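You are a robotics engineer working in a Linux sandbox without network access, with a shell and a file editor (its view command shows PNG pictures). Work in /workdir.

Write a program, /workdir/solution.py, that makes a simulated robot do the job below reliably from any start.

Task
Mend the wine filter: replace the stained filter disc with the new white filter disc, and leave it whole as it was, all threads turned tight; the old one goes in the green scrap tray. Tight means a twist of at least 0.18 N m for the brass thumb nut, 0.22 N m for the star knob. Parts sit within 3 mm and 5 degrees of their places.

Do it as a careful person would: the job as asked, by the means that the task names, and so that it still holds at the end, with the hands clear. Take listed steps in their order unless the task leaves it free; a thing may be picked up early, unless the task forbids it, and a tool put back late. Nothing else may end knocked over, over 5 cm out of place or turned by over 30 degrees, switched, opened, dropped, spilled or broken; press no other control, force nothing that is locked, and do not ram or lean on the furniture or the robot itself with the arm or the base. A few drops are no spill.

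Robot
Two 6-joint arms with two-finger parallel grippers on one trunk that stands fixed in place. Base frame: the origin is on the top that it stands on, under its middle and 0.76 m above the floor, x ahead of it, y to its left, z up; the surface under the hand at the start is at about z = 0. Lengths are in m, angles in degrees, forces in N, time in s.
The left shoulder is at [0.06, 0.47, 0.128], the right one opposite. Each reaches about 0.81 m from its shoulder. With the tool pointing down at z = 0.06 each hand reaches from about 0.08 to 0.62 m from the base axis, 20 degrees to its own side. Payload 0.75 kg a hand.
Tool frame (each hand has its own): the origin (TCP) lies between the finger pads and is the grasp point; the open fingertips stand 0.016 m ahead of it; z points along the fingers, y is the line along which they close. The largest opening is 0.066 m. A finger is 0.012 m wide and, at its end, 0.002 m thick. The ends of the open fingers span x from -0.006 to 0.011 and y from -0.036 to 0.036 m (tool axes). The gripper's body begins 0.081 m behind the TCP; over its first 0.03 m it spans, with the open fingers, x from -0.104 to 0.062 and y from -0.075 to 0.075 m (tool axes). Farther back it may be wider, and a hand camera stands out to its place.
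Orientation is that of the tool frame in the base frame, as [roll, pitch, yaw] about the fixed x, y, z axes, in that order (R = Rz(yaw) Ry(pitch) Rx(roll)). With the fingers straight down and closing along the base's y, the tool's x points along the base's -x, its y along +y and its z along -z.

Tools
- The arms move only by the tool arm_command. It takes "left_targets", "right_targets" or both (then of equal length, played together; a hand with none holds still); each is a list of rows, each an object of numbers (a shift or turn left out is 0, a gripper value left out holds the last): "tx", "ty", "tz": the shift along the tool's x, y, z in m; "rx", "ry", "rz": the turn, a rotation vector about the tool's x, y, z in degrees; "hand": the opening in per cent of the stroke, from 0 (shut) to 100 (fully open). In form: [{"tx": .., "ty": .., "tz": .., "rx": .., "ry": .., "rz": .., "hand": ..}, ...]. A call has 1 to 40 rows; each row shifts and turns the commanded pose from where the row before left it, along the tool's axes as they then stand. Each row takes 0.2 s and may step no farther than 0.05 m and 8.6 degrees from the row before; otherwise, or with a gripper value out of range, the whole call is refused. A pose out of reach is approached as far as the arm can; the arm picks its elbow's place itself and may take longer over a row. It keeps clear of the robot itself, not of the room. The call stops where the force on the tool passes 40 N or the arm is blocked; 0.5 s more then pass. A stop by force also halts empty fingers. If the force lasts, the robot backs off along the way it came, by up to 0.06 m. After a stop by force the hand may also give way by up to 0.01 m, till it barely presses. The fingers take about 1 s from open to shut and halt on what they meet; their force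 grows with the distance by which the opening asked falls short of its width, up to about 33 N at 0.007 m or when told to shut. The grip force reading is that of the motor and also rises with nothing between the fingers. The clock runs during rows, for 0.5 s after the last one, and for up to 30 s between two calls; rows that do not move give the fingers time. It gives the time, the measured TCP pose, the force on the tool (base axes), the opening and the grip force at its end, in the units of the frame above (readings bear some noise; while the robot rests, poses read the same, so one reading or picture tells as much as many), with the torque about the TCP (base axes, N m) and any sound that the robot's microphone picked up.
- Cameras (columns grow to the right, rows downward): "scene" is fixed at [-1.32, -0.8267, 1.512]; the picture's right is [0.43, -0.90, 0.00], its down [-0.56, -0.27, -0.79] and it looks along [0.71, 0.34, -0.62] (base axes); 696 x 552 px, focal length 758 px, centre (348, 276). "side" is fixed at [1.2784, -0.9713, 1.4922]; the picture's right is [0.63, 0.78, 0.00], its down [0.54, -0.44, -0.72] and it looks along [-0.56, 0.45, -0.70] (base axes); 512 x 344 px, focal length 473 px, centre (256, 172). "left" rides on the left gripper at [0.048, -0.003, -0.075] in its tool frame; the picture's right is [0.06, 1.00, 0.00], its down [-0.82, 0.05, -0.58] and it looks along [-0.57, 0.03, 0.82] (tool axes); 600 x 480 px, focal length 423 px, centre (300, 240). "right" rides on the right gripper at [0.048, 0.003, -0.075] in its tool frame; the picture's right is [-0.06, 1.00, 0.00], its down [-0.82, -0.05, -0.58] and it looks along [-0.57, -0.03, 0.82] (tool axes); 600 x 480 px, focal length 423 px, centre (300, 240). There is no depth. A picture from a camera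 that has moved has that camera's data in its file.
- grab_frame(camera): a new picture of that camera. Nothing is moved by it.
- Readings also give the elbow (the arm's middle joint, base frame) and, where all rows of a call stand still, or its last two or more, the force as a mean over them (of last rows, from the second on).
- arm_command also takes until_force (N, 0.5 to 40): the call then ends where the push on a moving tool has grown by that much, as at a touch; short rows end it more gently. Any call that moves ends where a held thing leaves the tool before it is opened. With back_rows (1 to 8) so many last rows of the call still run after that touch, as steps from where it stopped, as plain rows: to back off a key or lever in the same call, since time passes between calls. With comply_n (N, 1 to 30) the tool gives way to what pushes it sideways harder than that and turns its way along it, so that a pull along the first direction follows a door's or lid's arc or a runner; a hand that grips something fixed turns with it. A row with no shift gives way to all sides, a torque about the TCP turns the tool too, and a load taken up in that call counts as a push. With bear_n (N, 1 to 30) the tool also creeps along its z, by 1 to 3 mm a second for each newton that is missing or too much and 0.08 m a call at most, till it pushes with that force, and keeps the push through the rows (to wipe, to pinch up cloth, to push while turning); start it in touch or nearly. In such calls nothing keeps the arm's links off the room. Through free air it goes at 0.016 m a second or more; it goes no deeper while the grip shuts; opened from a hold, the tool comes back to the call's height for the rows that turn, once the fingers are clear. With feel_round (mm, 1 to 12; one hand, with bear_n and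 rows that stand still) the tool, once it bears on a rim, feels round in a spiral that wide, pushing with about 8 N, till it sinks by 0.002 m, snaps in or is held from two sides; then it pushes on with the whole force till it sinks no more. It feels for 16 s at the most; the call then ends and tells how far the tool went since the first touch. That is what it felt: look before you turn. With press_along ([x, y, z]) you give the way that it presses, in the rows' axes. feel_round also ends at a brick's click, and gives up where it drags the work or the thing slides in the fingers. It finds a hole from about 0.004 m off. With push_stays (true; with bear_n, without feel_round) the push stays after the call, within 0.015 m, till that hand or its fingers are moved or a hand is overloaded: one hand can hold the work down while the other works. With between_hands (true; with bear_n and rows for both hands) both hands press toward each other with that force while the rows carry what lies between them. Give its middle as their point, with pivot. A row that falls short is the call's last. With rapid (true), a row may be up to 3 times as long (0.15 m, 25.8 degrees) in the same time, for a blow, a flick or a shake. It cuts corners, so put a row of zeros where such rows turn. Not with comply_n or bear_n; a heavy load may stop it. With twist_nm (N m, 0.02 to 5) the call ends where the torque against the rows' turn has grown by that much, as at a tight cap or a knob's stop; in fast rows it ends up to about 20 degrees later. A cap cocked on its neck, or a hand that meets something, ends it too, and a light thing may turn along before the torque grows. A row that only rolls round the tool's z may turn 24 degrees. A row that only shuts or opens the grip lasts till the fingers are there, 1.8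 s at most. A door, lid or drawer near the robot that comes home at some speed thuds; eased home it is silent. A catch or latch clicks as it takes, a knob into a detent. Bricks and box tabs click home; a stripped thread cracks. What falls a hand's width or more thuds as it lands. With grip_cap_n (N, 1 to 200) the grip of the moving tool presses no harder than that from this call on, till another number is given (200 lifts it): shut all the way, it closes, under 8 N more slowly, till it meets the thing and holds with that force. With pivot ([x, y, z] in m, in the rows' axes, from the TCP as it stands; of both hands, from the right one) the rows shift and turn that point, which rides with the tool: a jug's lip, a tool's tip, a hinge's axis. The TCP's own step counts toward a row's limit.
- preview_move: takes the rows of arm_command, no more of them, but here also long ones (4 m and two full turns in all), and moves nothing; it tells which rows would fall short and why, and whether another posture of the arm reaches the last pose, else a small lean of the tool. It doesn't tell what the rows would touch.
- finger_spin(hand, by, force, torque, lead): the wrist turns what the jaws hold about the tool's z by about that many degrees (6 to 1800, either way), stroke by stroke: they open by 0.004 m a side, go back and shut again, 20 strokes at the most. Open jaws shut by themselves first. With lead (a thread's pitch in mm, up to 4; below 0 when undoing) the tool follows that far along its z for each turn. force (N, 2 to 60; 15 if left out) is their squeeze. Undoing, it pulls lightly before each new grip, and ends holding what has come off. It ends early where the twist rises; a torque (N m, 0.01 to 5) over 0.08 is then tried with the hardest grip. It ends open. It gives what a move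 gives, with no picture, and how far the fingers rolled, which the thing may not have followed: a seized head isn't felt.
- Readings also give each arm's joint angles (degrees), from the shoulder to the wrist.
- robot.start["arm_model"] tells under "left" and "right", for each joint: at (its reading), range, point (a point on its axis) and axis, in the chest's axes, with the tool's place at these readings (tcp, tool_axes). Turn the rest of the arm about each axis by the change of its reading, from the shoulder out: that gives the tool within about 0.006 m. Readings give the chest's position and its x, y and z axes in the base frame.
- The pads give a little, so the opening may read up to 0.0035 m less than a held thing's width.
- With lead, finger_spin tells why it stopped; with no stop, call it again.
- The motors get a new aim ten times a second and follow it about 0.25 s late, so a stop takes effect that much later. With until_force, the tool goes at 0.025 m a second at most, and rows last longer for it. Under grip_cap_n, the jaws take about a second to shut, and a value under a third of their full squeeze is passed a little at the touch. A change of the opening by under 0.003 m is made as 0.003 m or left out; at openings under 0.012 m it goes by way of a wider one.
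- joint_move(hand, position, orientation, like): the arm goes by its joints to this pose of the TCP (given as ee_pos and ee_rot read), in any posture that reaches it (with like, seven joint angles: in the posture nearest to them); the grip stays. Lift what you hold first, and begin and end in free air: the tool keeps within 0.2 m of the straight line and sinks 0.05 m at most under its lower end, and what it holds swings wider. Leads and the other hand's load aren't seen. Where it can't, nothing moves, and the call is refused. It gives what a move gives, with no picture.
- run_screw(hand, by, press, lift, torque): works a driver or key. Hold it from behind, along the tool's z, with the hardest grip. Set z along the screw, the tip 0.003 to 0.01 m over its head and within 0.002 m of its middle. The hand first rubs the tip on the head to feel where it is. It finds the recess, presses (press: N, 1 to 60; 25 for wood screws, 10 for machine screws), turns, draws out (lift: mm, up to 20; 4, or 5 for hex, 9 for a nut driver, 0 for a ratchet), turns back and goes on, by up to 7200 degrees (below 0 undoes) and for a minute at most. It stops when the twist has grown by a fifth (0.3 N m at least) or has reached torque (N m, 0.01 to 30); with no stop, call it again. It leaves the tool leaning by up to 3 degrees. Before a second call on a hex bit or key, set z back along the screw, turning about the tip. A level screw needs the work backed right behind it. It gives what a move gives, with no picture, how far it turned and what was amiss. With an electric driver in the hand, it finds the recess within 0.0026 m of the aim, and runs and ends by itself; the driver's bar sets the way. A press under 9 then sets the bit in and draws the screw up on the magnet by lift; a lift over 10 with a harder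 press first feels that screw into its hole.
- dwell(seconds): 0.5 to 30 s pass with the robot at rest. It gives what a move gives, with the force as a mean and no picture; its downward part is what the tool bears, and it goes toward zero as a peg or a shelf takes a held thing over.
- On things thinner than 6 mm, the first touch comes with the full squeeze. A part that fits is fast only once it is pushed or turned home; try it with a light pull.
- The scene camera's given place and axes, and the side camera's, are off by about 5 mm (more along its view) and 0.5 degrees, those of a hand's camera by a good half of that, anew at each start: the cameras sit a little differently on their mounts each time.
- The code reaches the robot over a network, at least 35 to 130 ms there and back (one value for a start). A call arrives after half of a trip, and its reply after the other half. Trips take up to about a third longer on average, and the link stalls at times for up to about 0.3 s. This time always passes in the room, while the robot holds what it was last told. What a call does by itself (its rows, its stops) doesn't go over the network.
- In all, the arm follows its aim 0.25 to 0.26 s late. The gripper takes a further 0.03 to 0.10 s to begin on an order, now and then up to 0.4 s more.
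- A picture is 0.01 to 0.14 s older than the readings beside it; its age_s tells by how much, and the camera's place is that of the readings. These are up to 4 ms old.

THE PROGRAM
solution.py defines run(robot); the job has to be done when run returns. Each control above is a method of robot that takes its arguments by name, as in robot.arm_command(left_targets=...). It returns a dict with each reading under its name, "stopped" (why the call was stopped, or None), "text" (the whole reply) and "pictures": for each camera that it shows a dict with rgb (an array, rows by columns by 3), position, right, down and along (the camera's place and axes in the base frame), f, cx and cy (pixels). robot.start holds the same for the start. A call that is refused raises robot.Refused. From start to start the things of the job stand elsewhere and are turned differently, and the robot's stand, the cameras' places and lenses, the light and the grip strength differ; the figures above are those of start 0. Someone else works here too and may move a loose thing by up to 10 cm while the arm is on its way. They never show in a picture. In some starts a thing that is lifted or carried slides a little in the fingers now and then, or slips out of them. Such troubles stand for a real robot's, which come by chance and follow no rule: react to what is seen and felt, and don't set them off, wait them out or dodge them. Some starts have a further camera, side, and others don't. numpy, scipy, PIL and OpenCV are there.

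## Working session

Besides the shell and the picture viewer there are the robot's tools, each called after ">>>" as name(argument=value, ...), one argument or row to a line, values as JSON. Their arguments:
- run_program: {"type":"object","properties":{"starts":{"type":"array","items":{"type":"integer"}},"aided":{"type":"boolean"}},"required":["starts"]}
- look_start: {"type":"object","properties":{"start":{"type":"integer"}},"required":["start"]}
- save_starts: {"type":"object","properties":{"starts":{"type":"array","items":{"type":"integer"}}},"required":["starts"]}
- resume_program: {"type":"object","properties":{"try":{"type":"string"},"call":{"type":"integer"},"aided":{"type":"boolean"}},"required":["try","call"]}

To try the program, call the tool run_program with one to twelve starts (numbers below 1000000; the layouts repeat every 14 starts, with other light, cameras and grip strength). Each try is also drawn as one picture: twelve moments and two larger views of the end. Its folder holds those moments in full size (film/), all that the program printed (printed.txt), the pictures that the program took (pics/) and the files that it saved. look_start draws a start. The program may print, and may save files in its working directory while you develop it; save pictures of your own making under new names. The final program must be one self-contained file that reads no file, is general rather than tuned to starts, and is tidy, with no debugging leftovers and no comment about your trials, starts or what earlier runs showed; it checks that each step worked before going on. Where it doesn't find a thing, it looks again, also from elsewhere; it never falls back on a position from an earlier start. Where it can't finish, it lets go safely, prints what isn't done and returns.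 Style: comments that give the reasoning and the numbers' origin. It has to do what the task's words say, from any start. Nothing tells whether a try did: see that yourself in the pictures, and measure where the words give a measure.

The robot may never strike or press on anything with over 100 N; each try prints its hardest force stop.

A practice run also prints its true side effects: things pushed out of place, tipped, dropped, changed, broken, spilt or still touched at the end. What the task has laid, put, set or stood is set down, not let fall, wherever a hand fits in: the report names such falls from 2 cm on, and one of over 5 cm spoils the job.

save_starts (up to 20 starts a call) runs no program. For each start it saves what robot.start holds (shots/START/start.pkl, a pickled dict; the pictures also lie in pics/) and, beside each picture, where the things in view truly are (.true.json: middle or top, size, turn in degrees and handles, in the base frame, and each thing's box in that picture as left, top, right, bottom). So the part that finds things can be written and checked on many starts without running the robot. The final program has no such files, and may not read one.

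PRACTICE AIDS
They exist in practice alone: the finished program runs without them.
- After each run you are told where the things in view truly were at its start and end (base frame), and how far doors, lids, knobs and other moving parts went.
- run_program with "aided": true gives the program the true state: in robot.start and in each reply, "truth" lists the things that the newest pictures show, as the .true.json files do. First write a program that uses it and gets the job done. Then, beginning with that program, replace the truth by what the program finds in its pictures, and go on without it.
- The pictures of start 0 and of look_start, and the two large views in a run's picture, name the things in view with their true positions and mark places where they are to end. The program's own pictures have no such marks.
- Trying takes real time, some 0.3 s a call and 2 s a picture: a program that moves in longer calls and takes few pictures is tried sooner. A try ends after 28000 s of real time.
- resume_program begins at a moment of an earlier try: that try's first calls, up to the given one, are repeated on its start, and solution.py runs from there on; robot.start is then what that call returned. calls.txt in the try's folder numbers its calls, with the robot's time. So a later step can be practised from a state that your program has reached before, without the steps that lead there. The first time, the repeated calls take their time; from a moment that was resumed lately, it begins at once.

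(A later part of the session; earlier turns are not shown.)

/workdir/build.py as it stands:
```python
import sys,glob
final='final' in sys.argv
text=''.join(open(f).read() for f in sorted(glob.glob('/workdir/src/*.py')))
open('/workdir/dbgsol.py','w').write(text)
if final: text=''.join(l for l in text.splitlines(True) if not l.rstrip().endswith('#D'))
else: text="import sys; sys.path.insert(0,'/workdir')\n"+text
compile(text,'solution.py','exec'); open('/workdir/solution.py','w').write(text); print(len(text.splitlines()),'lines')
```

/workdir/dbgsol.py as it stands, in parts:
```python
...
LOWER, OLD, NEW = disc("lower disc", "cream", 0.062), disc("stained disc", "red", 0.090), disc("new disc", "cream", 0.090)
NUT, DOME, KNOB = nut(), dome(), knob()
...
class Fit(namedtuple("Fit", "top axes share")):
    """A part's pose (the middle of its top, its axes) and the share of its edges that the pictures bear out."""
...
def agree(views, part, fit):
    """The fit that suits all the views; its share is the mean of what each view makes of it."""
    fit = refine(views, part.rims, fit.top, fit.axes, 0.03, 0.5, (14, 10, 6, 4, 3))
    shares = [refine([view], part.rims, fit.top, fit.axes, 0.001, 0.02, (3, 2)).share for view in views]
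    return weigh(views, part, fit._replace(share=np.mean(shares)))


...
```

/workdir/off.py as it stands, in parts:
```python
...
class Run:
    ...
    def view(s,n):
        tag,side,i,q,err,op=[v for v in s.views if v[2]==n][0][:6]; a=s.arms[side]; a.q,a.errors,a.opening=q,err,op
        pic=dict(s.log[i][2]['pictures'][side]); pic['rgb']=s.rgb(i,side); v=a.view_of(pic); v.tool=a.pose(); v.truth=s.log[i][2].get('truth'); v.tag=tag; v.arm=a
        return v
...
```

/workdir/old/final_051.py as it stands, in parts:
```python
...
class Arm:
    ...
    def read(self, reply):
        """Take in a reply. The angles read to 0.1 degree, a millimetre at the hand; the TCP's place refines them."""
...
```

```bash
cd /workdir && python3 build.py final && awk 'length>130{print FILENAME": "FNR}' solution.py; grep -n -E "say\(|saw\(|hook|Proxy|\.raw|sys\.path|#D|mm\(" solution.py; python3 -m pyflakes solution.py 2>/dev/null; python3 -c "import ast;ast.parse(open('solution.py').read());import solution;print('imports')"; diff old/final_051.py solution.py; cp solution.py old/final_057.py; rm -rf old/src_057; cp -r src old/src_057
```

```text
1619 lines
1212:        if arm.span == WALL:  # going straight up, the finger in the dome's mouth would hook it
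imports
215c215,218
<         """The opening that is read while it is held with this axis in the tool frame: across, or else by its ends."""
---
>         """The opening that is read while it is held with this axis in the tool frame: across, or else by its ends.
>         From the side of its mouth, the dome can only be held by its wall."""
>         if self is DOME and axis[2] > 0.4:
>             return WALL
248,249c251,254
<     rims = [Rim(solids[:1], radius, end, "colour", 0, step=0.02) for radius in (0.018, 0.0067) for end in (0, -0.0125)]
<     return Part("dome", solids, rings, rims, width=0.0351, depth=0.0117, seat=0.126, grasp=-0.006, waist=-0.00625)
---
>     # The neck goes on through the roof, which fades whichever end lies behind it.
>     rims = [Rim(solids[:2], *ring, "colour", 0, step=0.02) for ring in ((0.018, 0), (0.0067, 0), (0.018, -0.0125))]
>     rims += [Rim([(0, 0, 0.045, -0.018, 0)], radius, -0.018, "colour", 0, step=0.02) for radius in (0.018, 0.0067)]
>     return Part("dome", solids, rings, rims, width=0.0351, depth=0.0117, seat=0.126, grasp=-0.006, waist=-0.008)
264a270
> WALL = 0.003  # the thickness of the dome's wall
284a291,296
>     def shaken(self):
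>         """Poses round this one, about as far off as a fit that has caught on a neighbouring edge."""
>         for way in np.r_[np.eye(3), -np.eye(3)]:
>             yield self._replace(top=self.top + 0.005 * way)
>             yield self._replace(axes=turn(12 * RAD * way) @ self.axes)
> 
388c400
< WALL = np.array([0.055 * toward(angle * RAD) - UP * depth for angle in range(0, 360, 15) for depth in (0.04, 0.065, 0.09)])
---
> LINING = np.array([0.055 * toward(angle * RAD) - UP * depth for angle in range(0, 360, 15) for depth in (0.04, 0.065, 0.09)])
398c410
<         pixels = view.project(fit.top + WALL @ fit.axes.T)[None]
---
>         pixels = view.project(fit.top + LINING @ fit.axes.T)[None]
400c412
<         tints.append((sample(view.channel["tinted"], pixels) * free).sum() / max(free.sum(), len(WALL) / 2))
---
>         tints.append((sample(view.channel["tinted"], pixels) * free).sum() / max(free.sum(), len(LINING) / 2))
576,577c588,589
<     def reaches(self, tcp, spin, lean):
<         """Whether the arm can lean so above tcp and go down to it, clear of the stretched wrist (where IK flips)."""
---
>     def reaches(self, tcp, spin, lean, height):
>         """Whether the arm can lean so at that height and go down to tcp, clear of the stretched wrist (where IK flips)."""
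579c591
<         above = at_height(tcp, max(tcp[2] + 0.05, 0.2))
---
>         above = at_height(tcp, max(tcp[2] + 0.05, height))
867c879
<         self.astray = {}  # parts that may not be upright, each with its likely axis
---
>         self.astray = {}  # parts that may not be upright, each with its likely axes
897a910
>                   (x + 0.31, y + 0.46, 0.125, z, z + 0.08),  # the corner beside them, where a bowl stands
1055a1069,1070
>         if part in self.astray:  # it may still lie much as it was left
>             fits += [agree(views, part, fit) for fit in Fit(self.places[part], self.astray[part], 0.0).shaken()]
1059c1074
<         fits += [agree(views, part, fit.turned_over(part)) for fit in best_first(fits)[:2]]
---
>         fits += [agree(views, part, fit) for best in best_first(fits)[:2] for fit in (best.turned_over(part), *best.shaken())]
1069c1084
<             same_way = part is NUT and fit.axes[:, 2] @ self.astray.get(part, UP) > 0
---
>             same_way = part is NUT and fit.axes[:, 2] @ self.astray.get(part, np.eye(3))[:, 2] > 0
1149a1165,1168
>     def resting(self, part, spot, axes):
>         """The TCP's place at which the held part rests on the table with its middle over spot."""
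>         return at_height(spot - axes @ self.held.at(-part.height / 2), spot[2] + self.hang(part, axes))
> 
1174,1176c1193,1196
<         arm.move([at_height(arm.tcp, height), at_height(spot, height), spot + UP * (self.hang(part, axes) + 0.04)], axes)
<         axis = axes @ self.held.axes[:, 2]
<         if angle_between(axis, UP) < 8 * RAD:
---
>         tcp = self.resting(part, spot, axes)
>         arm.move([at_height(arm.tcp, height), at_height(tcp, height), tcp + UP * 0.04], axes)
>         tilt = angle_between(axes @ self.held.axes[:, 2], UP)
>         if tilt < 8 * RAD:
1178c1198
<         tcp = at_height(spot - axes @ self.held.top, spot[2] + self.hang(part, axes))
---
>         tcp = self.resting(part, spot, axes)
1181,1185c1201,1203
<         self.places[part] = at_height(self.held_top(), spot[2] + part.height)
<         arm.let_go()
<         arm.move(at_height(arm.tcp, self.places[part][2] + 0.06), axes)
<         self.astray[part] = axis
<         if angle_between(axis, UP) < 30 * RAD:  # it tips back onto its foot; locate() sees whether it did
---
>         self.release(part)
>         if tilt < 30 * RAD:  # it tips back onto its foot; locate() sees whether it did
>             self.places[part][2] = spot[2] + part.height
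1186a1205,1213
>         arm.move(at_height(arm.tcp, spot[2] + part.height + 0.06), axes)
> 
>     def release(self, part):
>         """Let go of the part, and note how it was left."""
>         arm = self.arm
>         self.places[part], self.astray[part] = self.held_top(), arm.axes @ self.held.axes
>         arm.let_go()
>         if arm.span == WALL:  # going straight up, the finger in the dome's mouth would hook it
>             arm.move(arm.tcp - 0.04 * arm.axes[:, 2], arm.axes)
1189a1217,1225
>     def headroom(self, part):
>         """The TCP's height at which the held part clears the rod, however the hand leans."""
>         return max(TRAVEL, self.foot[2] + ROD_TOP + np.hypot(part.height, part.radius) + 0.016)
> 
>     def upswing(self, part, tcp):
>         """How high the hand rises from a grip at tcp before it straightens: no higher than it must, as the wrist can't
>         lean much when it is both high up and far out. The dome swings out by up to 0.15."""
>         return self.headroom(part) if apart(tcp, self.foot) < 0.15 else TRAVEL
> 
1208,1210c1244,1251
<             point, skew, most = ((fit.at(part.grasp), abs(held[1]), 0.27) if span == part.width else
<                                  (fit.at(-part.height / 2), np.hypot(held[0], held[2]), 0.51))
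<             if skew > most or askew > 150 * RAD or span + 0.014 > OPEN:
---
>             point, skew, most, solids = fit.at(part.grasp), abs(held[1]), 0.27, part.solids
>             if span == WALL:  # 6 mm inside the mouth: any deeper, and the wall would curve away from the leaning fingers
>                 point = fit.at(0.006 - part.height) + (part.radius - WALL / 2) * unit(axes[:, 1] - held[1] * axis)
>                 solids = solids[:-1]
>             elif span != part.width:
>                 point, skew, most = fit.at(-part.height / 2), np.hypot(held[0], held[2]), 0.51
>             # Coming straight down, a finger gets into the dome's mouth only if that faces up.
>             if skew > most or askew > 150 * RAD or span + 0.014 > OPEN or span == WALL and fit.tilt < 140 * RAD:
1219c1260
<                 if self.room((tcp - fit.top) @ fit.axes, fit.axes.T @ axes, part.solids, span + 0.014) < -0.0015:
---
>                 if self.room((tcp - fit.top) @ fit.axes, fit.axes.T @ axes, solids, span + 0.014) < -0.0015:
1226c1267
<                                       tuple(tcp), spin, lean, opening))
---
>                                       tuple(tcp), arm.spin(tcp, axes), lean, opening))
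1228c1269
<             if arm.reaches(np.array(tcp), spin, lean):
---
>             if arm.reaches(np.array(tcp), spin, lean, self.upswing(part, np.array(tcp))):
1233c1274,1275
<         """A spot and a spin at which the hand can lean by each of these angles: the first with room, else the roomiest."""
---
>         """A spot and a spin at which the hand can set the held part down at the first lean, and take it again at the
>         second, if there is one: the first such with room, else the roomiest."""
1238,1240c1280,1288
<                 tcp = spot + UP * max(self.hang(part, arm.down(spot, spin, leans[0])), 0.025)
<                 room = min(self.room(tcp, arm.down(spot, spin, lean), things) for lean in leans)
<                 if (best is None or room > best[0] + 0.002) and all(arm.reaches(tcp, spin, lean) for lean in leans):
---
>                 ways = [arm.down(spot, spin, lean) for lean in leans]
>                 tcp = self.resting(part, spot, ways[0])
>                 # The table itself doesn't count against the fingertips: 25 mm up they keep their margin.
>                 places = [at_height(place, max(place[2], spot[2] + 0.025))
>                           for place in (tcp, tcp + ways[0] @ self.held.at(part.grasp))]
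>                 room = min(self.room(place, axes, things) for place, axes in zip(places, ways))
>                 if (best is None or room > best[0] + 0.002) and all(
>                         arm.reaches(place, arm.spin(place, axes), lean, self.headroom(part))
>                         for place, axes, lean in zip(places, ways, leans)):
1271c1319
<         askew = np.arctan2(self.held.axes[0, 2], -self.held.axes[2, 2]) if arm.span == part.width else lean
---
>         askew = np.arctan2(self.held.axes[0, 2], -self.held.axes[2, 2]) if arm.span in (part.width, WALL) else lean
1276,1277c1324,1325
<         height = max(TRAVEL, *(self.over_rod(part, arm.down(tcp, spin, tilt)) for tilt in (lean, 0, self.lean)))
<         arm.move(at_height(arm.tcp, height), axes)
---
>         height = self.headroom(part)
>         arm.move(at_height(arm.tcp, self.upswing(part, tcp)), axes)
1407c1455
<             self.astray[part] = fit.axes[:, 2]
---
>             self.astray[part] = fit.axes
1460,1463c1508,1518
<             if part not in self.spots:
<                 self.reserve(part)
<             self.lift(part)
<             self.put_down(part, self.spots[part], self.present_spin())
---
>             try:
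>                 if part not in self.spots:
>                     self.reserve(part)
>                 self.lift(part)
>                 self.put_down(part, self.spots[part], self.present_spin())
>             except Failed:
>                 if not arm.load:
>                     raise
>                 # It can't be got to its spot, so it is lowered where it is.
>                 arm.slide(at_height(arm.tcp, self.foot[2] + self.hang(part, arm.axes) - 0.01), arm.axes, 0.005, give=0.007)
>                 self.release(part)
1481c1536
<                     self.astray[part], self.places[part] = UP, self.held_top()
---
>                     self.astray[part], self.places[part] = np.eye(3), self.held_top()
```

```bash
cd /workdir && cat > t_fuzz.py <<'E'
from off import *
import warnings; warnings.simplefilter('error')
R=Run(54,132); vs=[R.view(n) for n in (57,60,63)]; rng=np.random.default_rng(1); best=0
for v in vs: v.things=[(0.14,0.043,0.082,0,0.034)]
for k in range(600):
    part=(DOME,NUT,KNOB,NEW,OLD)[k%5]
    top=vs[k%3].place+rng.normal(size=3)*(0.01,0.04,0.12)[k//3%3]
    f=agree(vs,part,Fit(top,np.eye(3),0.0)); assert np.isfinite(f.top).all() and np.isfinite(f.share); best=max(best,f.share)
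print('ok, best share',best)
E
python3 t_fuzz.py; cmp solution.py old/final_057.py
```

```text
ok, best share 0.17778179897213056
Exception ignored in: <_io.FileIO name='/workdir/runs/054_start132/log.pkl' mode='rb' closefd=True>
Traceback (most recent call last):
  File "/workdir/off.py", line 8, in __init__
    s.log,s.views=pickle.load(open(d+'/log.pkl','rb')),pickle.load(open(d+'/views.pkl','rb'))
ResourceWarning: unclosed file <_io.BufferedReader name='/workdir/runs/054_start132/log.pkl'>
Exception ignored in: <_io.FileIO name='/workdir/runs/054_start132/views.pkl' mode='rb' closefd=True>
Traceback (most recent call last):
  File "/workdir/off.py", line 8, in __init__
    s.log,s.views=pickle.load(open(d+'/log.pkl','rb')),pickle.load(open(d+'/views.pkl','rb'))
ResourceWarning: unclosed file <_io.BufferedReader name='/workdir/runs/054_start132/views.pkl'>
Exception ignored in: <_io.FileIO name='/workdir/runs/054_start132/pics/239_left.json' mode='rb' closefd=True>
Traceback (most recent call last):
  File "/workdir/off.py", line 13, in rgb
    import json; want=s.log[n][2]['pictures'][side]; f=[f for f in files if side in f and (lambda j:np.allclose(j['position'],want['position'],atol=1e-4) and np.allclose(j['right'],want['right'],atol=1e-4) and j.get('age_s')==want.get('age_s'))(json.load(open(f[:-3]+'json')))][0]
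ResourceWarning: unclosed file <_io.TextIOWrapper name='/workdir/runs/054_start132/pics/239_left.json' mode='r' encoding='UTF-8'>
Exception ignored in: <_io.FileIO name='/workdir/runs/054_start132/pics/243_left.json' mode='rb' closefd=True>
Traceback (most recent call last):
  File "/workdir/off.py", line 13, in rgb
    import json; want=s.log[n][2]['pictures'][side]; f=[f for f in files if side in f and (lambda j:np.allclose(j['position'],want['position'],atol=1e-4) and np.allclose(j['right'],want['right'],atol=1e-4) and j.get('age_s')==want.get('age_s'))(json.load(open(f[:-3]+'json')))][0]
ResourceWarning: unclosed file <_io.TextIOWrapper name='/workdir/runs/054_start132/pics/243_left.json' mode='r' encoding='UTF-8'>
Exception ignored in: <_io.FileIO name='/workdir/runs/054_start132/pics/246_left.json' mode='rb' closefd=True>
Traceback (most recent call last):
  File "/workdir/off.py", line 13, in rgb
    import json; want=s.log[n][2]['pictures'][side]; f=[f for f in files if side in f and (lambda j:np.allclose(j['position'],want['position'],atol=1e-4) and np.allclose(j['right'],want['right'],atol=1e-4) and j.get('age_s')==want.get('age_s'))(json.load(open(f[:-3]+'json')))][0]
ResourceWarning: unclosed file <_io.TextIOWrapper name='/workdir/runs/054_start132/pics/246_left.json' mode='r' encoding='UTF-8'>
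Exception ignored in: <_io.FileIO name='/workdir/runs/054_start132/pics/250_left.json' mode='rb' closefd=True>
Traceback (most recent call last):
  File "/workdir/off.py", line 13, in rgb
    import json; want=s.log[n][2]['pictures'][side]; f=[f for f in files if side in f and (lambda j:np.allclose(j['position'],want['position'],atol=1e-4) and np.allclose(j['right'],want['right'],atol=1e-4) and j.get('age_s')==want.get('age_s'))(json.load(open(f[:-3]+'json')))][0]
ResourceWarning: unclosed file <_io.TextIOWrapper name='/workdir/runs/054_start132/pics/250_left.json' mode='r' encoding='UTF-8'>
Exception ignored in: <_io.FileIO name='/workdir/runs/054_start132/pics/255_left.json' mode='rb' closefd=True>
Traceback (most recent call last):
  File "/workdir/off.py", line 13, in rgb
    import json; want=s.log[n][2]['pictures'][side]; f=[f for f in files if side in f and (lambda j:np.allclose(j['position'],want['position'],atol=1e-4) and np.allclose(j['right'],want['right'],atol=1e-4) and j.get('age_s')==want.get('age_s'))(json.load(open(f[:-3]+'json')))][0]
ResourceWarning: unclosed file <_io.TextIOWrapper name='/workdir/runs/054_start132/pics/255_left.json' mode='r' encoding='UTF-8'>
Exception ignored in: <_io.FileIO name='/workdir/runs/054_start132/pics/292_left.json' mode='rb' closefd=True>
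Traceback (most recent call last):
  File "/workdir/off.py", line 13, in rgb
    import json; want=s.log[n][2]['pictures'][side]; f=[f for f in files if side in f and (lambda j:np.allclose(j['position'],want['position'],atol=1e-4) and np.allclose(j['right'],want['right'],atol=1e-4) and j.get('age_s')==want.get('age_s'))(json.load(open(f[:-3]+'json')))][0]
ResourceWarning: unclosed file <_io.TextIOWrapper name='/workdir/runs/054_start132/pics/292_left.json' mode='r' encoding='UTF-8'>
Exception ignored in: <_io.FileIO name='/workdir/runs/054_start132/pics/294_left.json' mode='rb' closefd=True>
Traceback (most recent call last):
  File "/workdir/off.py", line 13, in rgb
    import json; want=s.log[n][2]['pictures'][side]; f=[f for f in files if side in f and (lambda j:np.allclose(j['position'],want['position'],atol=1e-4) and np.allclose(j['right'],want['right'],atol=1e-4) and j.get('age_s')==want.get('age_s'))(json.load(open(f[:-3]+'json')))][0]
ResourceWarning: unclosed file <_io.TextIOWrapper name='/workdir/runs/054_start132/pics/294_left.json' mode='r' encoding='UTF-8'>
Exception ignored in: <_io.FileIO name='/workdir/runs/054_start132/pics/297_left.json' mode='rb' closefd=True>
Traceback (most recent call last):
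  File "/workdir/off.py", line 13, in rgb
    import json; want=s.log[n][2]['pictures'][side]; f=[f for f in files if side in f and (lambda j:np.allclose(j['position'],want['position'],atol=1e-4) and np.allclose(j['right'],want['right'],atol=1e-4) and j.get('age_s')==want.get('age_s'))(json.load(open(f[:-3]+'json')))][0]
ResourceWarning: unclosed file <_io.TextIOWrapper name='/workdir/runs/054_start132/pics/297_left.json' mode='r' encoding='UTF-8'>
Exception ignored in: <_io.FileIO name='/workdir/runs/054_start132/pics/300_left.json' mode='rb' closefd=True>
Traceback (most recent call last):
  File "/workdir/off.py", line 13, in rgb
    import json; want=s.log[n][2]['pictures'][side]; f=[f for f in files if side in f and (lambda j:np.allclose(j['position'],want['position'],atol=1e-4) and np.allclose(j['right'],want['right'],atol=1e-4) and j.get('age_s')==want.get('age_s'))(json.load(open(f[:-3]+'json')))][0]
ResourceWarning: unclosed file <_io.TextIOWrapper name='/workdir/runs/054_start132/pics/300_left.json' mode='r' encoding='UTF-8'>
Exception ignored in: <_io.FileIO name='/workdir/runs/054_start132/pics/304_left.json' mode='rb' closefd=True>
Traceback (most recent call last):
  File "/workdir/off.py", line 13, in rgb
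    import json; want=s.log[n][2]['pictures'][side]; f=[f for f in files if side in f and (lambda j:np.allclose(j['position'],want['position'],atol=1e-4) and np.allclose(j['right'],want['right'],atol=1e-4) and j.get('age_s')==want.get('age_s'))(json.load(open(f[:-3]+'json')))][0]
ResourceWarning: unclosed file <_io.TextIOWrapper name='/workdir/runs/054_start132/pics/304_left.json' mode='r' encoding='UTF-8'>
Exception ignored in: <_io.FileIO name='/workdir/runs/054_start132/pics/307_left.json' mode='rb' closefd=True>
Traceback (most recent call last):
  File "/workdir/off.py", line 13, in rgb
    import json; want=s.log[n][2]['pictures'][side]; f=[f for f in files if side in f and (lambda j:np.allclose(j['position'],want['position'],atol=1e-4) and np.allclose(j['right'],want['right'],atol=1e-4) and j.get('age_s')==want.get('age_s'))(json.load(open(f[:-3]+'json')))][0]
ResourceWarning: unclosed file <_io.TextIOWrapper name='/workdir/runs/054_start132/pics/307_left.json' mode='r' encoding='UTF-8'>
Exception ignored in: <_io.FileIO name='/workdir/runs/054_start132/pics/310_left.json' mode='rb' closefd=True>
Traceback (most recent call last):
  File "/workdir/off.py", line 13, in rgb
    import json; want=s.log[n][2]['pictures'][side]; f=[f for f in files if side in f and (lambda j:np.allclose(j['position'],want['position'],atol=1e-4) and np.allclose(j['right'],want['right'],atol=1e-4) and j.get('age_s')==want.get('age_s'))(json.load(open(f[:-3]+'json')))][0]
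ResourceWarning: unclosed file <_io.TextIOWrapper name='/workdir/runs/054_start132/pics/310_left.json' mode='r' encoding='UTF-8'>
Exception ignored in: <_io.FileIO name='/workdir/runs/054_start132/pics/313_left.json' mode='rb' closefd=True>
Traceback (most recent call last):
  File "/workdir/off.py", line 13, in rgb
    import json; want=s.log[n][2]['pictures'][side]; f=[f for f in files if side in f and (lambda j:np.allclose(j['position'],want['position'],atol=1e-4) and np.allclose(j['right'],want['right'],atol=1e-4) and j.get('age_s')==want.get('age_s'))(json.load(open(f[:-3]+'json')))][0]
ResourceWarning: unclosed file <_io.TextIOWrapper name='/workdir/runs/054_start132/pics/313_left.json' mode='r' encoding='UTF-8'>
Exception ignored in: <_io.FileIO name='/workdir/runs/054_start132/pics/317_left.json' mode='rb' closefd=True>
Traceback (most recent call last):
  File "/workdir/off.py", line 13, in rgb
    import json; want=s.log[n][2]['pictures'][side]; f=[f for f in files if side in f and (lambda j:np.allclose(j['position'],want['position'],atol=1e-4) and np.allclose(j['right'],want['right'],atol=1e-4) and j.get('age_s')==want.get('age_s'))(json.load(open(f[:-3]+'json')))][0]
ResourceWarning: unclosed file <_io.TextIOWrapper name='/workdir/runs/054_start132/pics/317_left.json' mode='r' encoding='UTF-8'>
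Exception ignored in: <_io.FileIO name='/workdir/runs/054_start132/pics/320_left.json' mode='rb' closefd=True>
Traceback (most recent call last):
  File "/workdir/off.py", line 13, in rgb
    import json; want=s.log[n][2]['pictures'][side]; f=[f for f in files if side in f and (lambda j:np.allclose(j['position'],want['position'],atol=1e-4) and np.allclose(j['right'],want['right'],atol=1e-4) and j.get('age_s')==want.get('age_s'))(json.load(open(f[:-3]+'json')))][0]
ResourceWarning: unclosed file <_io.TextIOWrapper name='/workdir/runs/054_start132/pics/320_left.json' mode='r' encoding='UTF-8'>
Exception ignored in: <_io.FileIO name='/workdir/runs/054_start132/pics/323_left.json' mode='rb' closefd=True>
Traceback (most recent call last):
  File "/workdir/off.py", line 13, in rgb
    import json; want=s.log[n][2]['pictures'][side]; f=[f for f in files if side in f and (lambda j:np.allclose(j['position'],want['position'],atol=1e-4) and np.allclose(j['right'],want['right'],atol=1e-4) and j.get('age_s')==want.get('age_s'))(json.load(open(f[:-3]+'json')))][0]
ResourceWarning: unclosed file <_io.TextIOWrapper name='/workdir/runs/054_start132/pics/323_left.json' mode='r' encoding='UTF-8'>
Exception ignored in: <_io.FileIO name='/workdir/runs/054_start132/pics/326_left.json' mode='rb' closefd=True>
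Traceback (most recent call last):
  File "/workdir/off.py", line 13, in rgb
    import json; want=s.log[n][2]['pictures'][side]; f=[f for f in files if side in f and (lambda j:np.allclose(j['position'],want['position'],atol=1e-4) and np.allclose(j['right'],want['right'],atol=1e-4) and j.get('age_s')==want.get('age_s'))(json.load(open(f[:-3]+'json')))][0]
ResourceWarning: unclosed file <_io.TextIOWrapper name='/workdir/runs/054_start132/pics/326_left.json' mode='r' encoding='UTF-8'>
Exception ignored in: <_io.FileIO name='/workdir/runs/054_start132/pics/331_left.json' mode='rb' closefd=True>
Traceback (most recent call last):
  File "/workdir/off.py", line 13, in rgb
    import json; want=s.log[n][2]['pictures'][side]; f=[f for f in files if side in f and (lambda j:np.allclose(j['position'],want['position'],atol=1e-4) and np.allclose(j['right'],want['right'],atol=1e-4) and j.get('age_s')==want.get('age_s'))(json.load(open(f[:-3]+'json')))][0]
ResourceWarning: unclosed file <_io.TextIOWrapper name='/workdir/runs/054_start132/pics/331_left.json' mode='r' encoding='UTF-8'>
Exception ignored in: <_io.FileIO name='/workdir/runs/054_start132/pics/333_left.json' mode='rb' closefd=True>
Traceback (most recent call last):
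  File "/workdir/off.py", line 13, in rgb
    import json; want=s.log[n][2]['pictures'][side]; f=[f for f in files if side in f and (lambda j:np.allclose(j['position'],want['position'],atol=1e-4) and np.allclose(j['right'],want['right'],atol=1e-4) and j.get('age_s')==want.get('age_s'))(json.load(open(f[:-3]+'json')))][0]
ResourceWarning: unclosed file <_io.TextIOWrapper name='/workdir/runs/054_start132/pics/333_left.json' mode='r' encoding='UTF-8'>
Exception ignored in: <_io.FileIO name='/workdir/runs/054_start132/pics/336_left.json' mode='rb' closefd=True>
Traceback (most recent call last):
  File "/workdir/off.py", line 13, in rgb
    import json; want=s.log[n][2]['pictures'][side]; f=[f for f in files if side in f and (lambda j:np.allclose(j['position'],want['position'],atol=1e-4) and np.allclose(j['right'],want['right'],atol=1e-4) and j.get('age_s')==want.get('age_s'))(json.load(open(f[:-3]+'json')))][0]
ResourceWarning: unclosed file <_io.TextIOWrapper name='/workdir/runs/054_start132/pics/336_left.json' mode='r' encoding='UTF-8'>
Exception ignored in: <_io.FileIO name='/workdir/runs/054_start132/pics/339_left.json' mode='rb' closefd=True>
Traceback (most recent call last):
  File "/workdir/off.py", line 13, in rgb
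    import json; want=s.log[n][2]['pictures'][side]; f=[f for f in files if side in f and (lambda j:np.allclose(j['position'],want['position'],atol=1e-4) and np.allclose(j['right'],want['right'],atol=1e-4) and j.get('age_s')==want.get('age_s'))(json.load(open(f[:-3]+'json')))][0]
ResourceWarning: unclosed file <_io.TextIOWrapper name='/workdir/runs/054_start132/pics/339_left.json' mode='r' encoding='UTF-8'>
Exception ignored in: <_io.FileIO name='/workdir/runs/054_start132/pics/345_left.json' mode='rb' closefd=True>
Traceback (most recent call last):
  File "/workdir/off.py", line 13, in rgb
    import json; want=s.log[n][2]['pictures'][side]; f=[f for f in files if side in f and (lambda j:np.allclose(j['position'],want['position'],atol=1e-4) and np.allclose(j['right'],want['right'],atol=1e-4) and j.get('age_s')==want.get('age_s'))(json.load(open(f[:-3]+'json')))][0]
ResourceWarning: unclosed file <_io.TextIOWrapper name='/workdir/runs/054_start132/pics/345_left.json' mode='r' encoding='UTF-8'>
Exception ignored in: <_io.FileIO name='/workdir/runs/054_start132/pics/239_left.json' mode='rb' closefd=True>
Traceback (most recent call last):
  File "/workdir/off.py", line 13, in rgb
    import json; want=s.log[n][2]['pictures'][side]; f=[f for f in files if side in f and (lambda j:np.allclose(j['position'],want['position'],atol=1e-4) and np.allclose(j['right'],want['right'],atol=1e-4) and j.get('age_s')==want.get('age_s'))(json.load(open(f[:-3]+'json')))][0]
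ResourceWarning: unclosed file <_io.TextIOWrapper name='/workdir/runs/054_start132/pics/239_left.json' mode='r' encoding='UTF-8'>
Exception ignored in: <_io.FileIO name='/workdir/runs/054_start132/pics/243_left.json' mode='rb' closefd=True>
Traceback (most recent call last):
  File "/workdir/off.py", line 13, in rgb
    import json; want=s.log[n][2]['pictures'][side]; f=[f for f in files if side in f and (lambda j:np.allclose(j['position'],want['position'],atol=1e-4) and np.allclose(j['right'],want['right'],atol=1e-4) and j.get('age_s')==want.get('age_s'))(json.load(open(f[:-3]+'json')))][0]
< truncated lines 130-216 >
...FileIO name='/workdir/runs/054_start132/pics/336_left.json' mode='rb' closefd=True>
Traceback (most recent call last):
  File "/workdir/off.py", line 13, in rgb
    import json; want=s.log[n][2]['pictures'][side]; f=[f for f in files if side in f and (lambda j:np.allclose(j['position'],want['position'],atol=1e-4) and np.allclose(j['right'],want['right'],atol=1e-4) and j.get('age_s')==want.get('age_s'))(json.load(open(f[:-3]+'json')))][0]
ResourceWarning: unclosed file <_io.TextIOWrapper name='/workdir/runs/054_start132/pics/336_left.json' mode='r' encoding='UTF-8'>
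Exception ignored in: <_io.FileIO name='/workdir/runs/054_start132/pics/339_left.json' mode='rb' closefd=True>
Traceback (most recent call last):
  File "/workdir/off.py", line 13, in rgb
    import json; want=s.log[n][2]['pictures'][side]; f=[f for f in files if side in f and (lambda j:np.allclose(j['position'],want['position'],atol=1e-4) and np.allclose(j['right'],want['right'],atol=1e-4) and j.get('age_s')==want.get('age_s'))(json.load(open(f[:-3]+'json')))][0]
ResourceWarning: unclosed file <_io.TextIOWrapper name='/workdir/runs/054_start132/pics/339_left.json' mode='r' encoding='UTF-8'>
Exception ignored in: <_io.FileIO name='/workdir/runs/054_start132/pics/345_left.json' mode='rb' closefd=True>
Traceback (most recent call last):
  File "/workdir/off.py", line 13, in rgb
    import json; want=s.log[n][2]['pictures'][side]; f=[f for f in files if side in f and (lambda j:np.allclose(j['position'],want['position'],atol=1e-4) and np.allclose(j['right'],want['right'],atol=1e-4) and j.get('age_s')==want.get('age_s'))(json.load(open(f[:-3]+'json')))][0]
ResourceWarning: unclosed file <_io.TextIOWrapper name='/workdir/runs/054_start132/pics/345_left.json' mode='r' encoding='UTF-8'>
Exception ignored in: <_io.FileIO name='/workdir/runs/054_start132/pics/239_left.json' mode='rb' closefd=True>
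Traceback (most recent call last):
  File "/workdir/off.py", line 13, in rgb
    import json; want=s.log[n][2]['pictures'][side]; f=[f for f in files if side in f and (lambda j:np.allclose(j['position'],want['position'],atol=1e-4) and np.allclose(j['right'],want['right'],atol=1e-4) and j.get('age_s')==want.get('age_s'))(json.load(open(f[:-3]+'json')))][0]
ResourceWarning: unclosed file <_io.TextIOWrapper name='/workdir/runs/054_start132/pics/239_left.json' mode='r' encoding='UTF-8'>
Exception ignored in: <_io.FileIO name='/workdir/runs/054_start132/pics/243_left.json' mode='rb' closefd=True>
Traceback (most recent call last):
  File "/workdir/off.py", line 13, in rgb
    import json; want=s.log[n][2]['pictures'][side]; f=[f for f in files if side in f and (lambda j:np.allclose(j['position'],want['position'],atol=1e-4) and np.allclose(j['right'],want['right'],atol=1e-4) and j.get('age_s')==want.get('age_s'))(json.load(open(f[:-3]+'json')))][0]
ResourceWarning: unclosed file <_io.TextIOWrapper name='/workdir/runs/054_start132/pics/243_left.json' mode='r' encoding='UTF-8'>
Exception ignored in: <_io.FileIO name='/workdir/runs/054_start132/pics/246_left.json' mode='rb' closefd=True>
Traceback (most recent call last):
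  File "/workdir/off.py", line 13, in rgb
    import json; want=s.log[n][2]['pictures'][side]; f=[f for f in files if side in f and (lambda j:np.allclose(j['position'],want['position'],atol=1e-4) and np.allclose(j['right'],want['right'],atol=1e-4) and j.get('age_s')==want.get('age_s'))(json.load(open(f[:-3]+'json')))][0]
ResourceWarning: unclosed file <_io.TextIOWrapper name='/workdir/runs/054_start132/pics/246_left.json' mode='r' encoding='UTF-8'>
Exception ignored in: <_io.FileIO name='/workdir/runs/054_start132/pics/250_left.json' mode='rb' closefd=True>
Traceback (most recent call last):
  File "/workdir/off.py", line 13, in rgb
    import json; want=s.log[n][2]['pictures'][side]; f=[f for f in files if side in f and (lambda j:np.allclose(j['position'],want['position'],atol=1e-4) and np.allclose(j['right'],want['right'],atol=1e-4) and j.get('age_s')==want.get('age_s'))(json.load(open(f[:-3]+'json')))][0]
ResourceWarning: unclosed file <_io.TextIOWrapper name='/workdir/runs/054_start132/pics/250_left.json' mode='r' encoding='UTF-8'>
Exception ignored in: <_io.FileIO name='/workdir/runs/054_start132/pics/255_left.json' mode='rb' closefd=True>
Traceback (most recent call last):
  File "/workdir/off.py", line 13, in rgb
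    import json; want=s.log[n][2]['pictures'][side]; f=[f for f in files if side in f and (lambda j:np.allclose(j['position'],want['position'],atol=1e-4) and np.allclose(j['right'],want['right'],atol=1e-4) and j.get('age_s')==want.get('age_s'))(json.load(open(f[:-3]+'json')))][0]
ResourceWarning: unclosed file <_io.TextIOWrapper name='/workdir/runs/054_start132/pics/255_left.json' mode='r' encoding='UTF-8'>
Exception ignored in: <_io.FileIO name='/workdir/runs/054_start132/pics/292_left.json' mode='rb' closefd=True>
Traceback (most recent call last):
  File "/workdir/off.py", line 13, in rgb
    import json; want=s.log[n][2]['pictures'][side]; f=[f for f in files if side in f and (lambda j:np.allclose(j['position'],want['position'],atol=1e-4) and np.allclose(j['right'],want['right'],atol=1e-4) and j.get('age_s')==want.get('age_s'))(json.load(open(f[:-3]+'json')))][0]
ResourceWarning: unclosed file <_io.TextIOWrapper name='/workdir/runs/054_start132/pics/292_left.json' mode='r' encoding='UTF-8'>
Exception ignored in: <_io.FileIO name='/workdir/runs/054_start132/pics/294_left.json' mode='rb' closefd=True>
Traceback (most recent call last):
  File "/workdir/off.py", line 13, in rgb
    import json; want=s.log[n][2]['pictures'][side]; f=[f for f in files if side in f and (lambda j:np.allclose(j['position'],want['position'],atol=1e-4) and np.allclose(j['right'],want['right'],atol=1e-4) and j.get('age_s')==want.get('age_s'))(json.load(open(f[:-3]+'json')))][0]
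ResourceWarning: unclosed file <_io.TextIOWrapper name='/workdir/runs/054_start132/pics/294_left.json' mode='r' encoding='UTF-8'>
Exception ignored in: <_io.FileIO name='/workdir/runs/054_start132/pics/297_left.json' mode='rb' closefd=True>
Traceback (most recent call last):
  File "/workdir/off.py", line 13, in rgb
    import json; want=s.log[n][2]['pictures'][side]; f=[f for f in files if side in f and (lambda j:np.allclose(j['position'],want['position'],atol=1e-4) and np.allclose(j['right'],want['right'],atol=1e-4) and j.get('age_s')==want.get('age_s'))(json.load(open(f[:-3]+'json')))][0]
ResourceWarning: unclosed file <_io.TextIOWrapper name='/workdir/runs/054_start132/pics/297_left.json' mode='r' encoding='UTF-8'>
Exception ignored in: <_io.FileIO name='/workdir/runs/054_start132/pics/300_left.json' mode='rb' closefd=True>
Traceback (most recent call last):
  File "/workdir/off.py", line 13, in rgb
    import json; want=s.log[n][2]['pictures'][side]; f=[f for f in files if side in f and (lambda j:np.allclose(j['position'],want['position'],atol=1e-4) and np.allclose(j['right'],want['right'],atol=1e-4) and j.get('age_s')==want.get('age_s'))(json.load(open(f[:-3]+'json')))][0]
ResourceWarning: unclosed file <_io.TextIOWrapper name='/workdir/runs/054_start132/pics/300_left.json' mode='r' encoding='UTF-8'>
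Exception ignored in: <_io.FileIO name='/workdir/runs/054_start132/pics/304_left.json' mode='rb' closefd=True>
Traceback (most recent call last):
  File "/workdir/off.py", line 13, in rgb
    import json; want=s.log[n][2]['pictures'][side]; f=[f for f in files if side in f and (lambda j:np.allclose(j['position'],want['position'],atol=1e-4) and np.allclose(j['right'],want['right'],atol=1e-4) and j.get('age_s')==want.get('age_s'))(json.load(open(f[:-3]+'json')))][0]
ResourceWarning: unclosed file <_io.TextIOWrapper name='/workdir/runs/054_start132/pics/304_left.json' mode='r' encoding='UTF-8'>
Exception ignored in: <_io.FileIO name='/workdir/runs/054_start132/pics/307_left.json' mode='rb' closefd=True>
Traceback (most recent call last):
  File "/workdir/off.py", line 13, in rgb
    import json; want=s.log[n][2]['pictures'][side]; f=[f for f in files if side in f and (lambda j:np.allclose(j['position'],want['position'],atol=1e-4) and np.allclose(j['right'],want['right'],atol=1e-4) and j.get('age_s')==want.get('age_s'))(json.load(open(f[:-3]+'json')))][0]
ResourceWarning: unclosed file <_io.TextIOWrapper name='/workdir/runs/054_start132/pics/307_left.json' mode='r' encoding='UTF-8'>
Exception ignored in: <_io.FileIO name='/workdir/runs/054_start132/pics/310_left.json' mode='rb' closefd=True>
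Traceback (most recent call last):
  File "/workdir/off.py", line 13, in rgb
    import json; want=s.log[n][2]['pictures'][side]; f=[f for f in files if side in f and (lambda j:np.allclose(j['position'],want['position'],atol=1e-4) and np.allclose(j['right'],want['right'],atol=1e-4) and j.get('age_s')==want.get('age_s'))(json.load(open(f[:-3]+'json')))][0]
ResourceWarning: unclosed file <_io.TextIOWrapper name='/workdir/runs/054_start132/pics/310_left.json' mode='r' encoding='UTF-8'>
Exception ignored in: <_io.FileIO name='/workdir/runs/054_start132/pics/313_left.json' mode='rb' closefd=True>
Traceback (most recent call last):
  File "/workdir/off.py", line 13, in rgb
    import json; want=s.log[n][2]['pictures'][side]; f=[f for f in files if side in f and (lambda j:np.allclose(j['position'],want['position'],atol=1e-4) and np.allclose(j['right'],want['right'],atol=1e-4) and j.get('age_s')==want.get('age_s'))(json.load(open(f[:-3]+'json')))][0]
ResourceWarning: unclosed file <_io.TextIOWrapper name='/workdir/runs/054_start132/pics/313_left.json' mode='r' encoding='UTF-8'>
Exception ignored in: <_io.FileIO name='/workdir/runs/054_start132/pics/317_left.json' mode='rb' closefd=True>
Traceback (most recent call last):
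  File "/workdir/off.py", line 13, in rgb
    import json; want=s.log[n][2]['pictures'][side]; f=[f for f in files if side in f and (lambda j:np.allclose(j['position'],want['position'],atol=1e-4) and np.allclose(j['right'],want['right'],atol=1e-4) and j.get('age_s')==want.get('age_s'))(json.load(open(f[:-3]+'json')))][0]
ResourceWarning: unclosed file <_io.TextIOWrapper name='/workdir/runs/054_start132/pics/317_left.json' mode='r' encoding='UTF-8'>
Exception ignored in: <_io.FileIO name='/workdir/runs/054_start132/pics/320_left.json' mode='rb' closefd=True>
Traceback (most recent call last):
  File "/workdir/off.py", line 13, in rgb
    import json; want=s.log[n][2]['pictures'][side]; f=[f for f in files if side in f and (lambda j:np.allclose(j['position'],want['position'],atol=1e-4) and np.allclose(j['right'],want['right'],atol=1e-4) and j.get('age_s')==want.get('age_s'))(json.load(open(f[:-3]+'json')))][0]
ResourceWarning: unclosed file <_io.TextIOWrapper name='/workdir/runs/054_start132/pics/320_left.json' mode='r' encoding='UTF-8'>
Exception ignored in: <_io.FileIO name='/workdir/runs/054_start132/pics/323_left.json' mode='rb' closefd=True>
Traceback (most recent call last):
  File "/workdir/off.py", line 13, in rgb
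    import json; want=s.log[n][2]['pictures'][side]; f=[f for f in files if side in f and (lambda j:np.allclose(j['position'],want['position'],atol=1e-4) and np.allclose(j['right'],want['right'],atol=1e-4) and j.get('age_s')==want.get('age_s'))(json.load(open(f[:-3]+'json')))][0]
ResourceWarning: unclosed file <_io.TextIOWrapper name='/workdir/runs/054_start132/pics/323_left.json' mode='r' encoding='UTF-8'>
Exception ignored in: <_io.FileIO name='/workdir/runs/054_start132/pics/326_left.json' mode='rb' closefd=True>
Traceback (most recent call last):
  File "/workdir/off.py", line 13, in rgb
    import json; want=s.log[n][2]['pictures'][side]; f=[f for f in files if side in f and (lambda j:np.allclose(j['position'],want['position'],atol=1e-4) and np.allclose(j['right'],want['right'],atol=1e-4) and j.get('age_s')==want.get('age_s'))(json.load(open(f[:-3]+'json')))][0]
ResourceWarning: unclosed file <_io.TextIOWrapper name='/workdir/runs/054_start132/pics/326_left.json' mode='r' encoding='UTF-8'>
Exception ignored in: <_io.FileIO name='/workdir/runs/054_start132/pics/331_left.json' mode='rb' closefd=True>
Traceback (most recent call last):
  File "/workdir/off.py", line 13, in rgb
    import json; want=s.log[n][2]['pictures'][side]; f=[f for f in files if side in f and (lambda j:np.allclose(j['position'],want['position'],atol=1e-4) and np.allclose(j['right'],want['right'],atol=1e-4) and j.get('age_s')==want.get('age_s'))(json.load(open(f[:-3]+'json')))][0]
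ResourceWarning: unclosed file <_io.TextIOWrapper name='/workdir/runs/054_start132/pics/331_left.json' mode='r' encoding='UTF-8'>
Exception ignored in: <_io.FileIO name='/workdir/runs/054_start132/pics/333_left.json' mode='rb' closefd=True>
Traceback (most recent call last):
  File "/workdir/off.py", line 13, in rgb
    import json; want=s.log[n][2]['pictures'][side]; f=[f for f in files if side in f and (lambda j:np.allclose(j['position'],want['position'],atol=1e-4) and np.allclose(j['right'],want['right'],atol=1e-4) and j.get('age_s')==want.get('age_s'))(json.load(open(f[:-3]+'json')))][0]
ResourceWarning: unclosed file <_io.TextIOWrapper name='/workdir/runs/054_start132/pics/333_left.json' mode='r' encoding='UTF-8'>
Exception ignored in: <_io.FileIO name='/workdir/runs/054_start132/pics/336_left.json' mode='rb' closefd=True>
Traceback (most recent call last):
  File "/workdir/off.py", line 13, in rgb
    import json; want=s.log[n][2]['pictures'][side]; f=[f for f in files if side in f and (lambda j:np.allclose(j['position'],want['position'],atol=1e-4) and np.allclose(j['right'],want['right'],atol=1e-4) and j.get('age_s')==want.get('age_s'))(json.load(open(f[:-3]+'json')))][0]
ResourceWarning: unclosed file <_io.TextIOWrapper name='/workdir/runs/054_start132/pics/336_left.json' mode='r' encoding='UTF-8'>
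Exception ignored in: <_io.FileIO name='/workdir/runs/054_start132/pics/339_left.json' mode='rb' closefd=True>
Traceback (most recent call last):
  File "/workdir/off.py", line 13, in rgb
    import json; want=s.log[n][2]['pictures'][side]; f=[f for f in files if side in f and (lambda j:np.allclose(j['position'],want['position'],atol=1e-4) and np.allclose(j['right'],want['right'],atol=1e-4) and j.get('age_s')==want.get('age_s'))(json.load(open(f[:-3]+'json')))][0]
ResourceWarning: unclosed file <_io.TextIOWrapper name='/workdir/runs/054_start132/pics/339_left.json' mode='r' encoding='UTF-8'>
Exception ignored in: <_io.FileIO name='/workdir/runs/054_start132/pics/345_left.json' mode='rb' closefd=True>
Traceback (most recent call last):
  File "/workdir/off.py", line 13, in rgb
    import json; want=s.log[n][2]['pictures'][side]; f=[f for f in files if side in f and (lambda j:np.allclose(j['position'],want['position'],atol=1e-4) and np.allclose(j['right'],want['right'],atol=1e-4) and j.get('age_s')==want.get('age_s'))(json.load(open(f[:-3]+'json')))][0]
ResourceWarning: unclosed file <_io.TextIOWrapper name='/workdir/runs/054_start132/pics/345_left.json' mode='r' encoding='UTF-8'>
```

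```bash
cd /workdir && cmp solution.py old/final_057.py && echo same && wc solution.py && python3 -c "import solution; print('ok')"
```

```text
same
 1619 11936 89528 solution.py
ok
```

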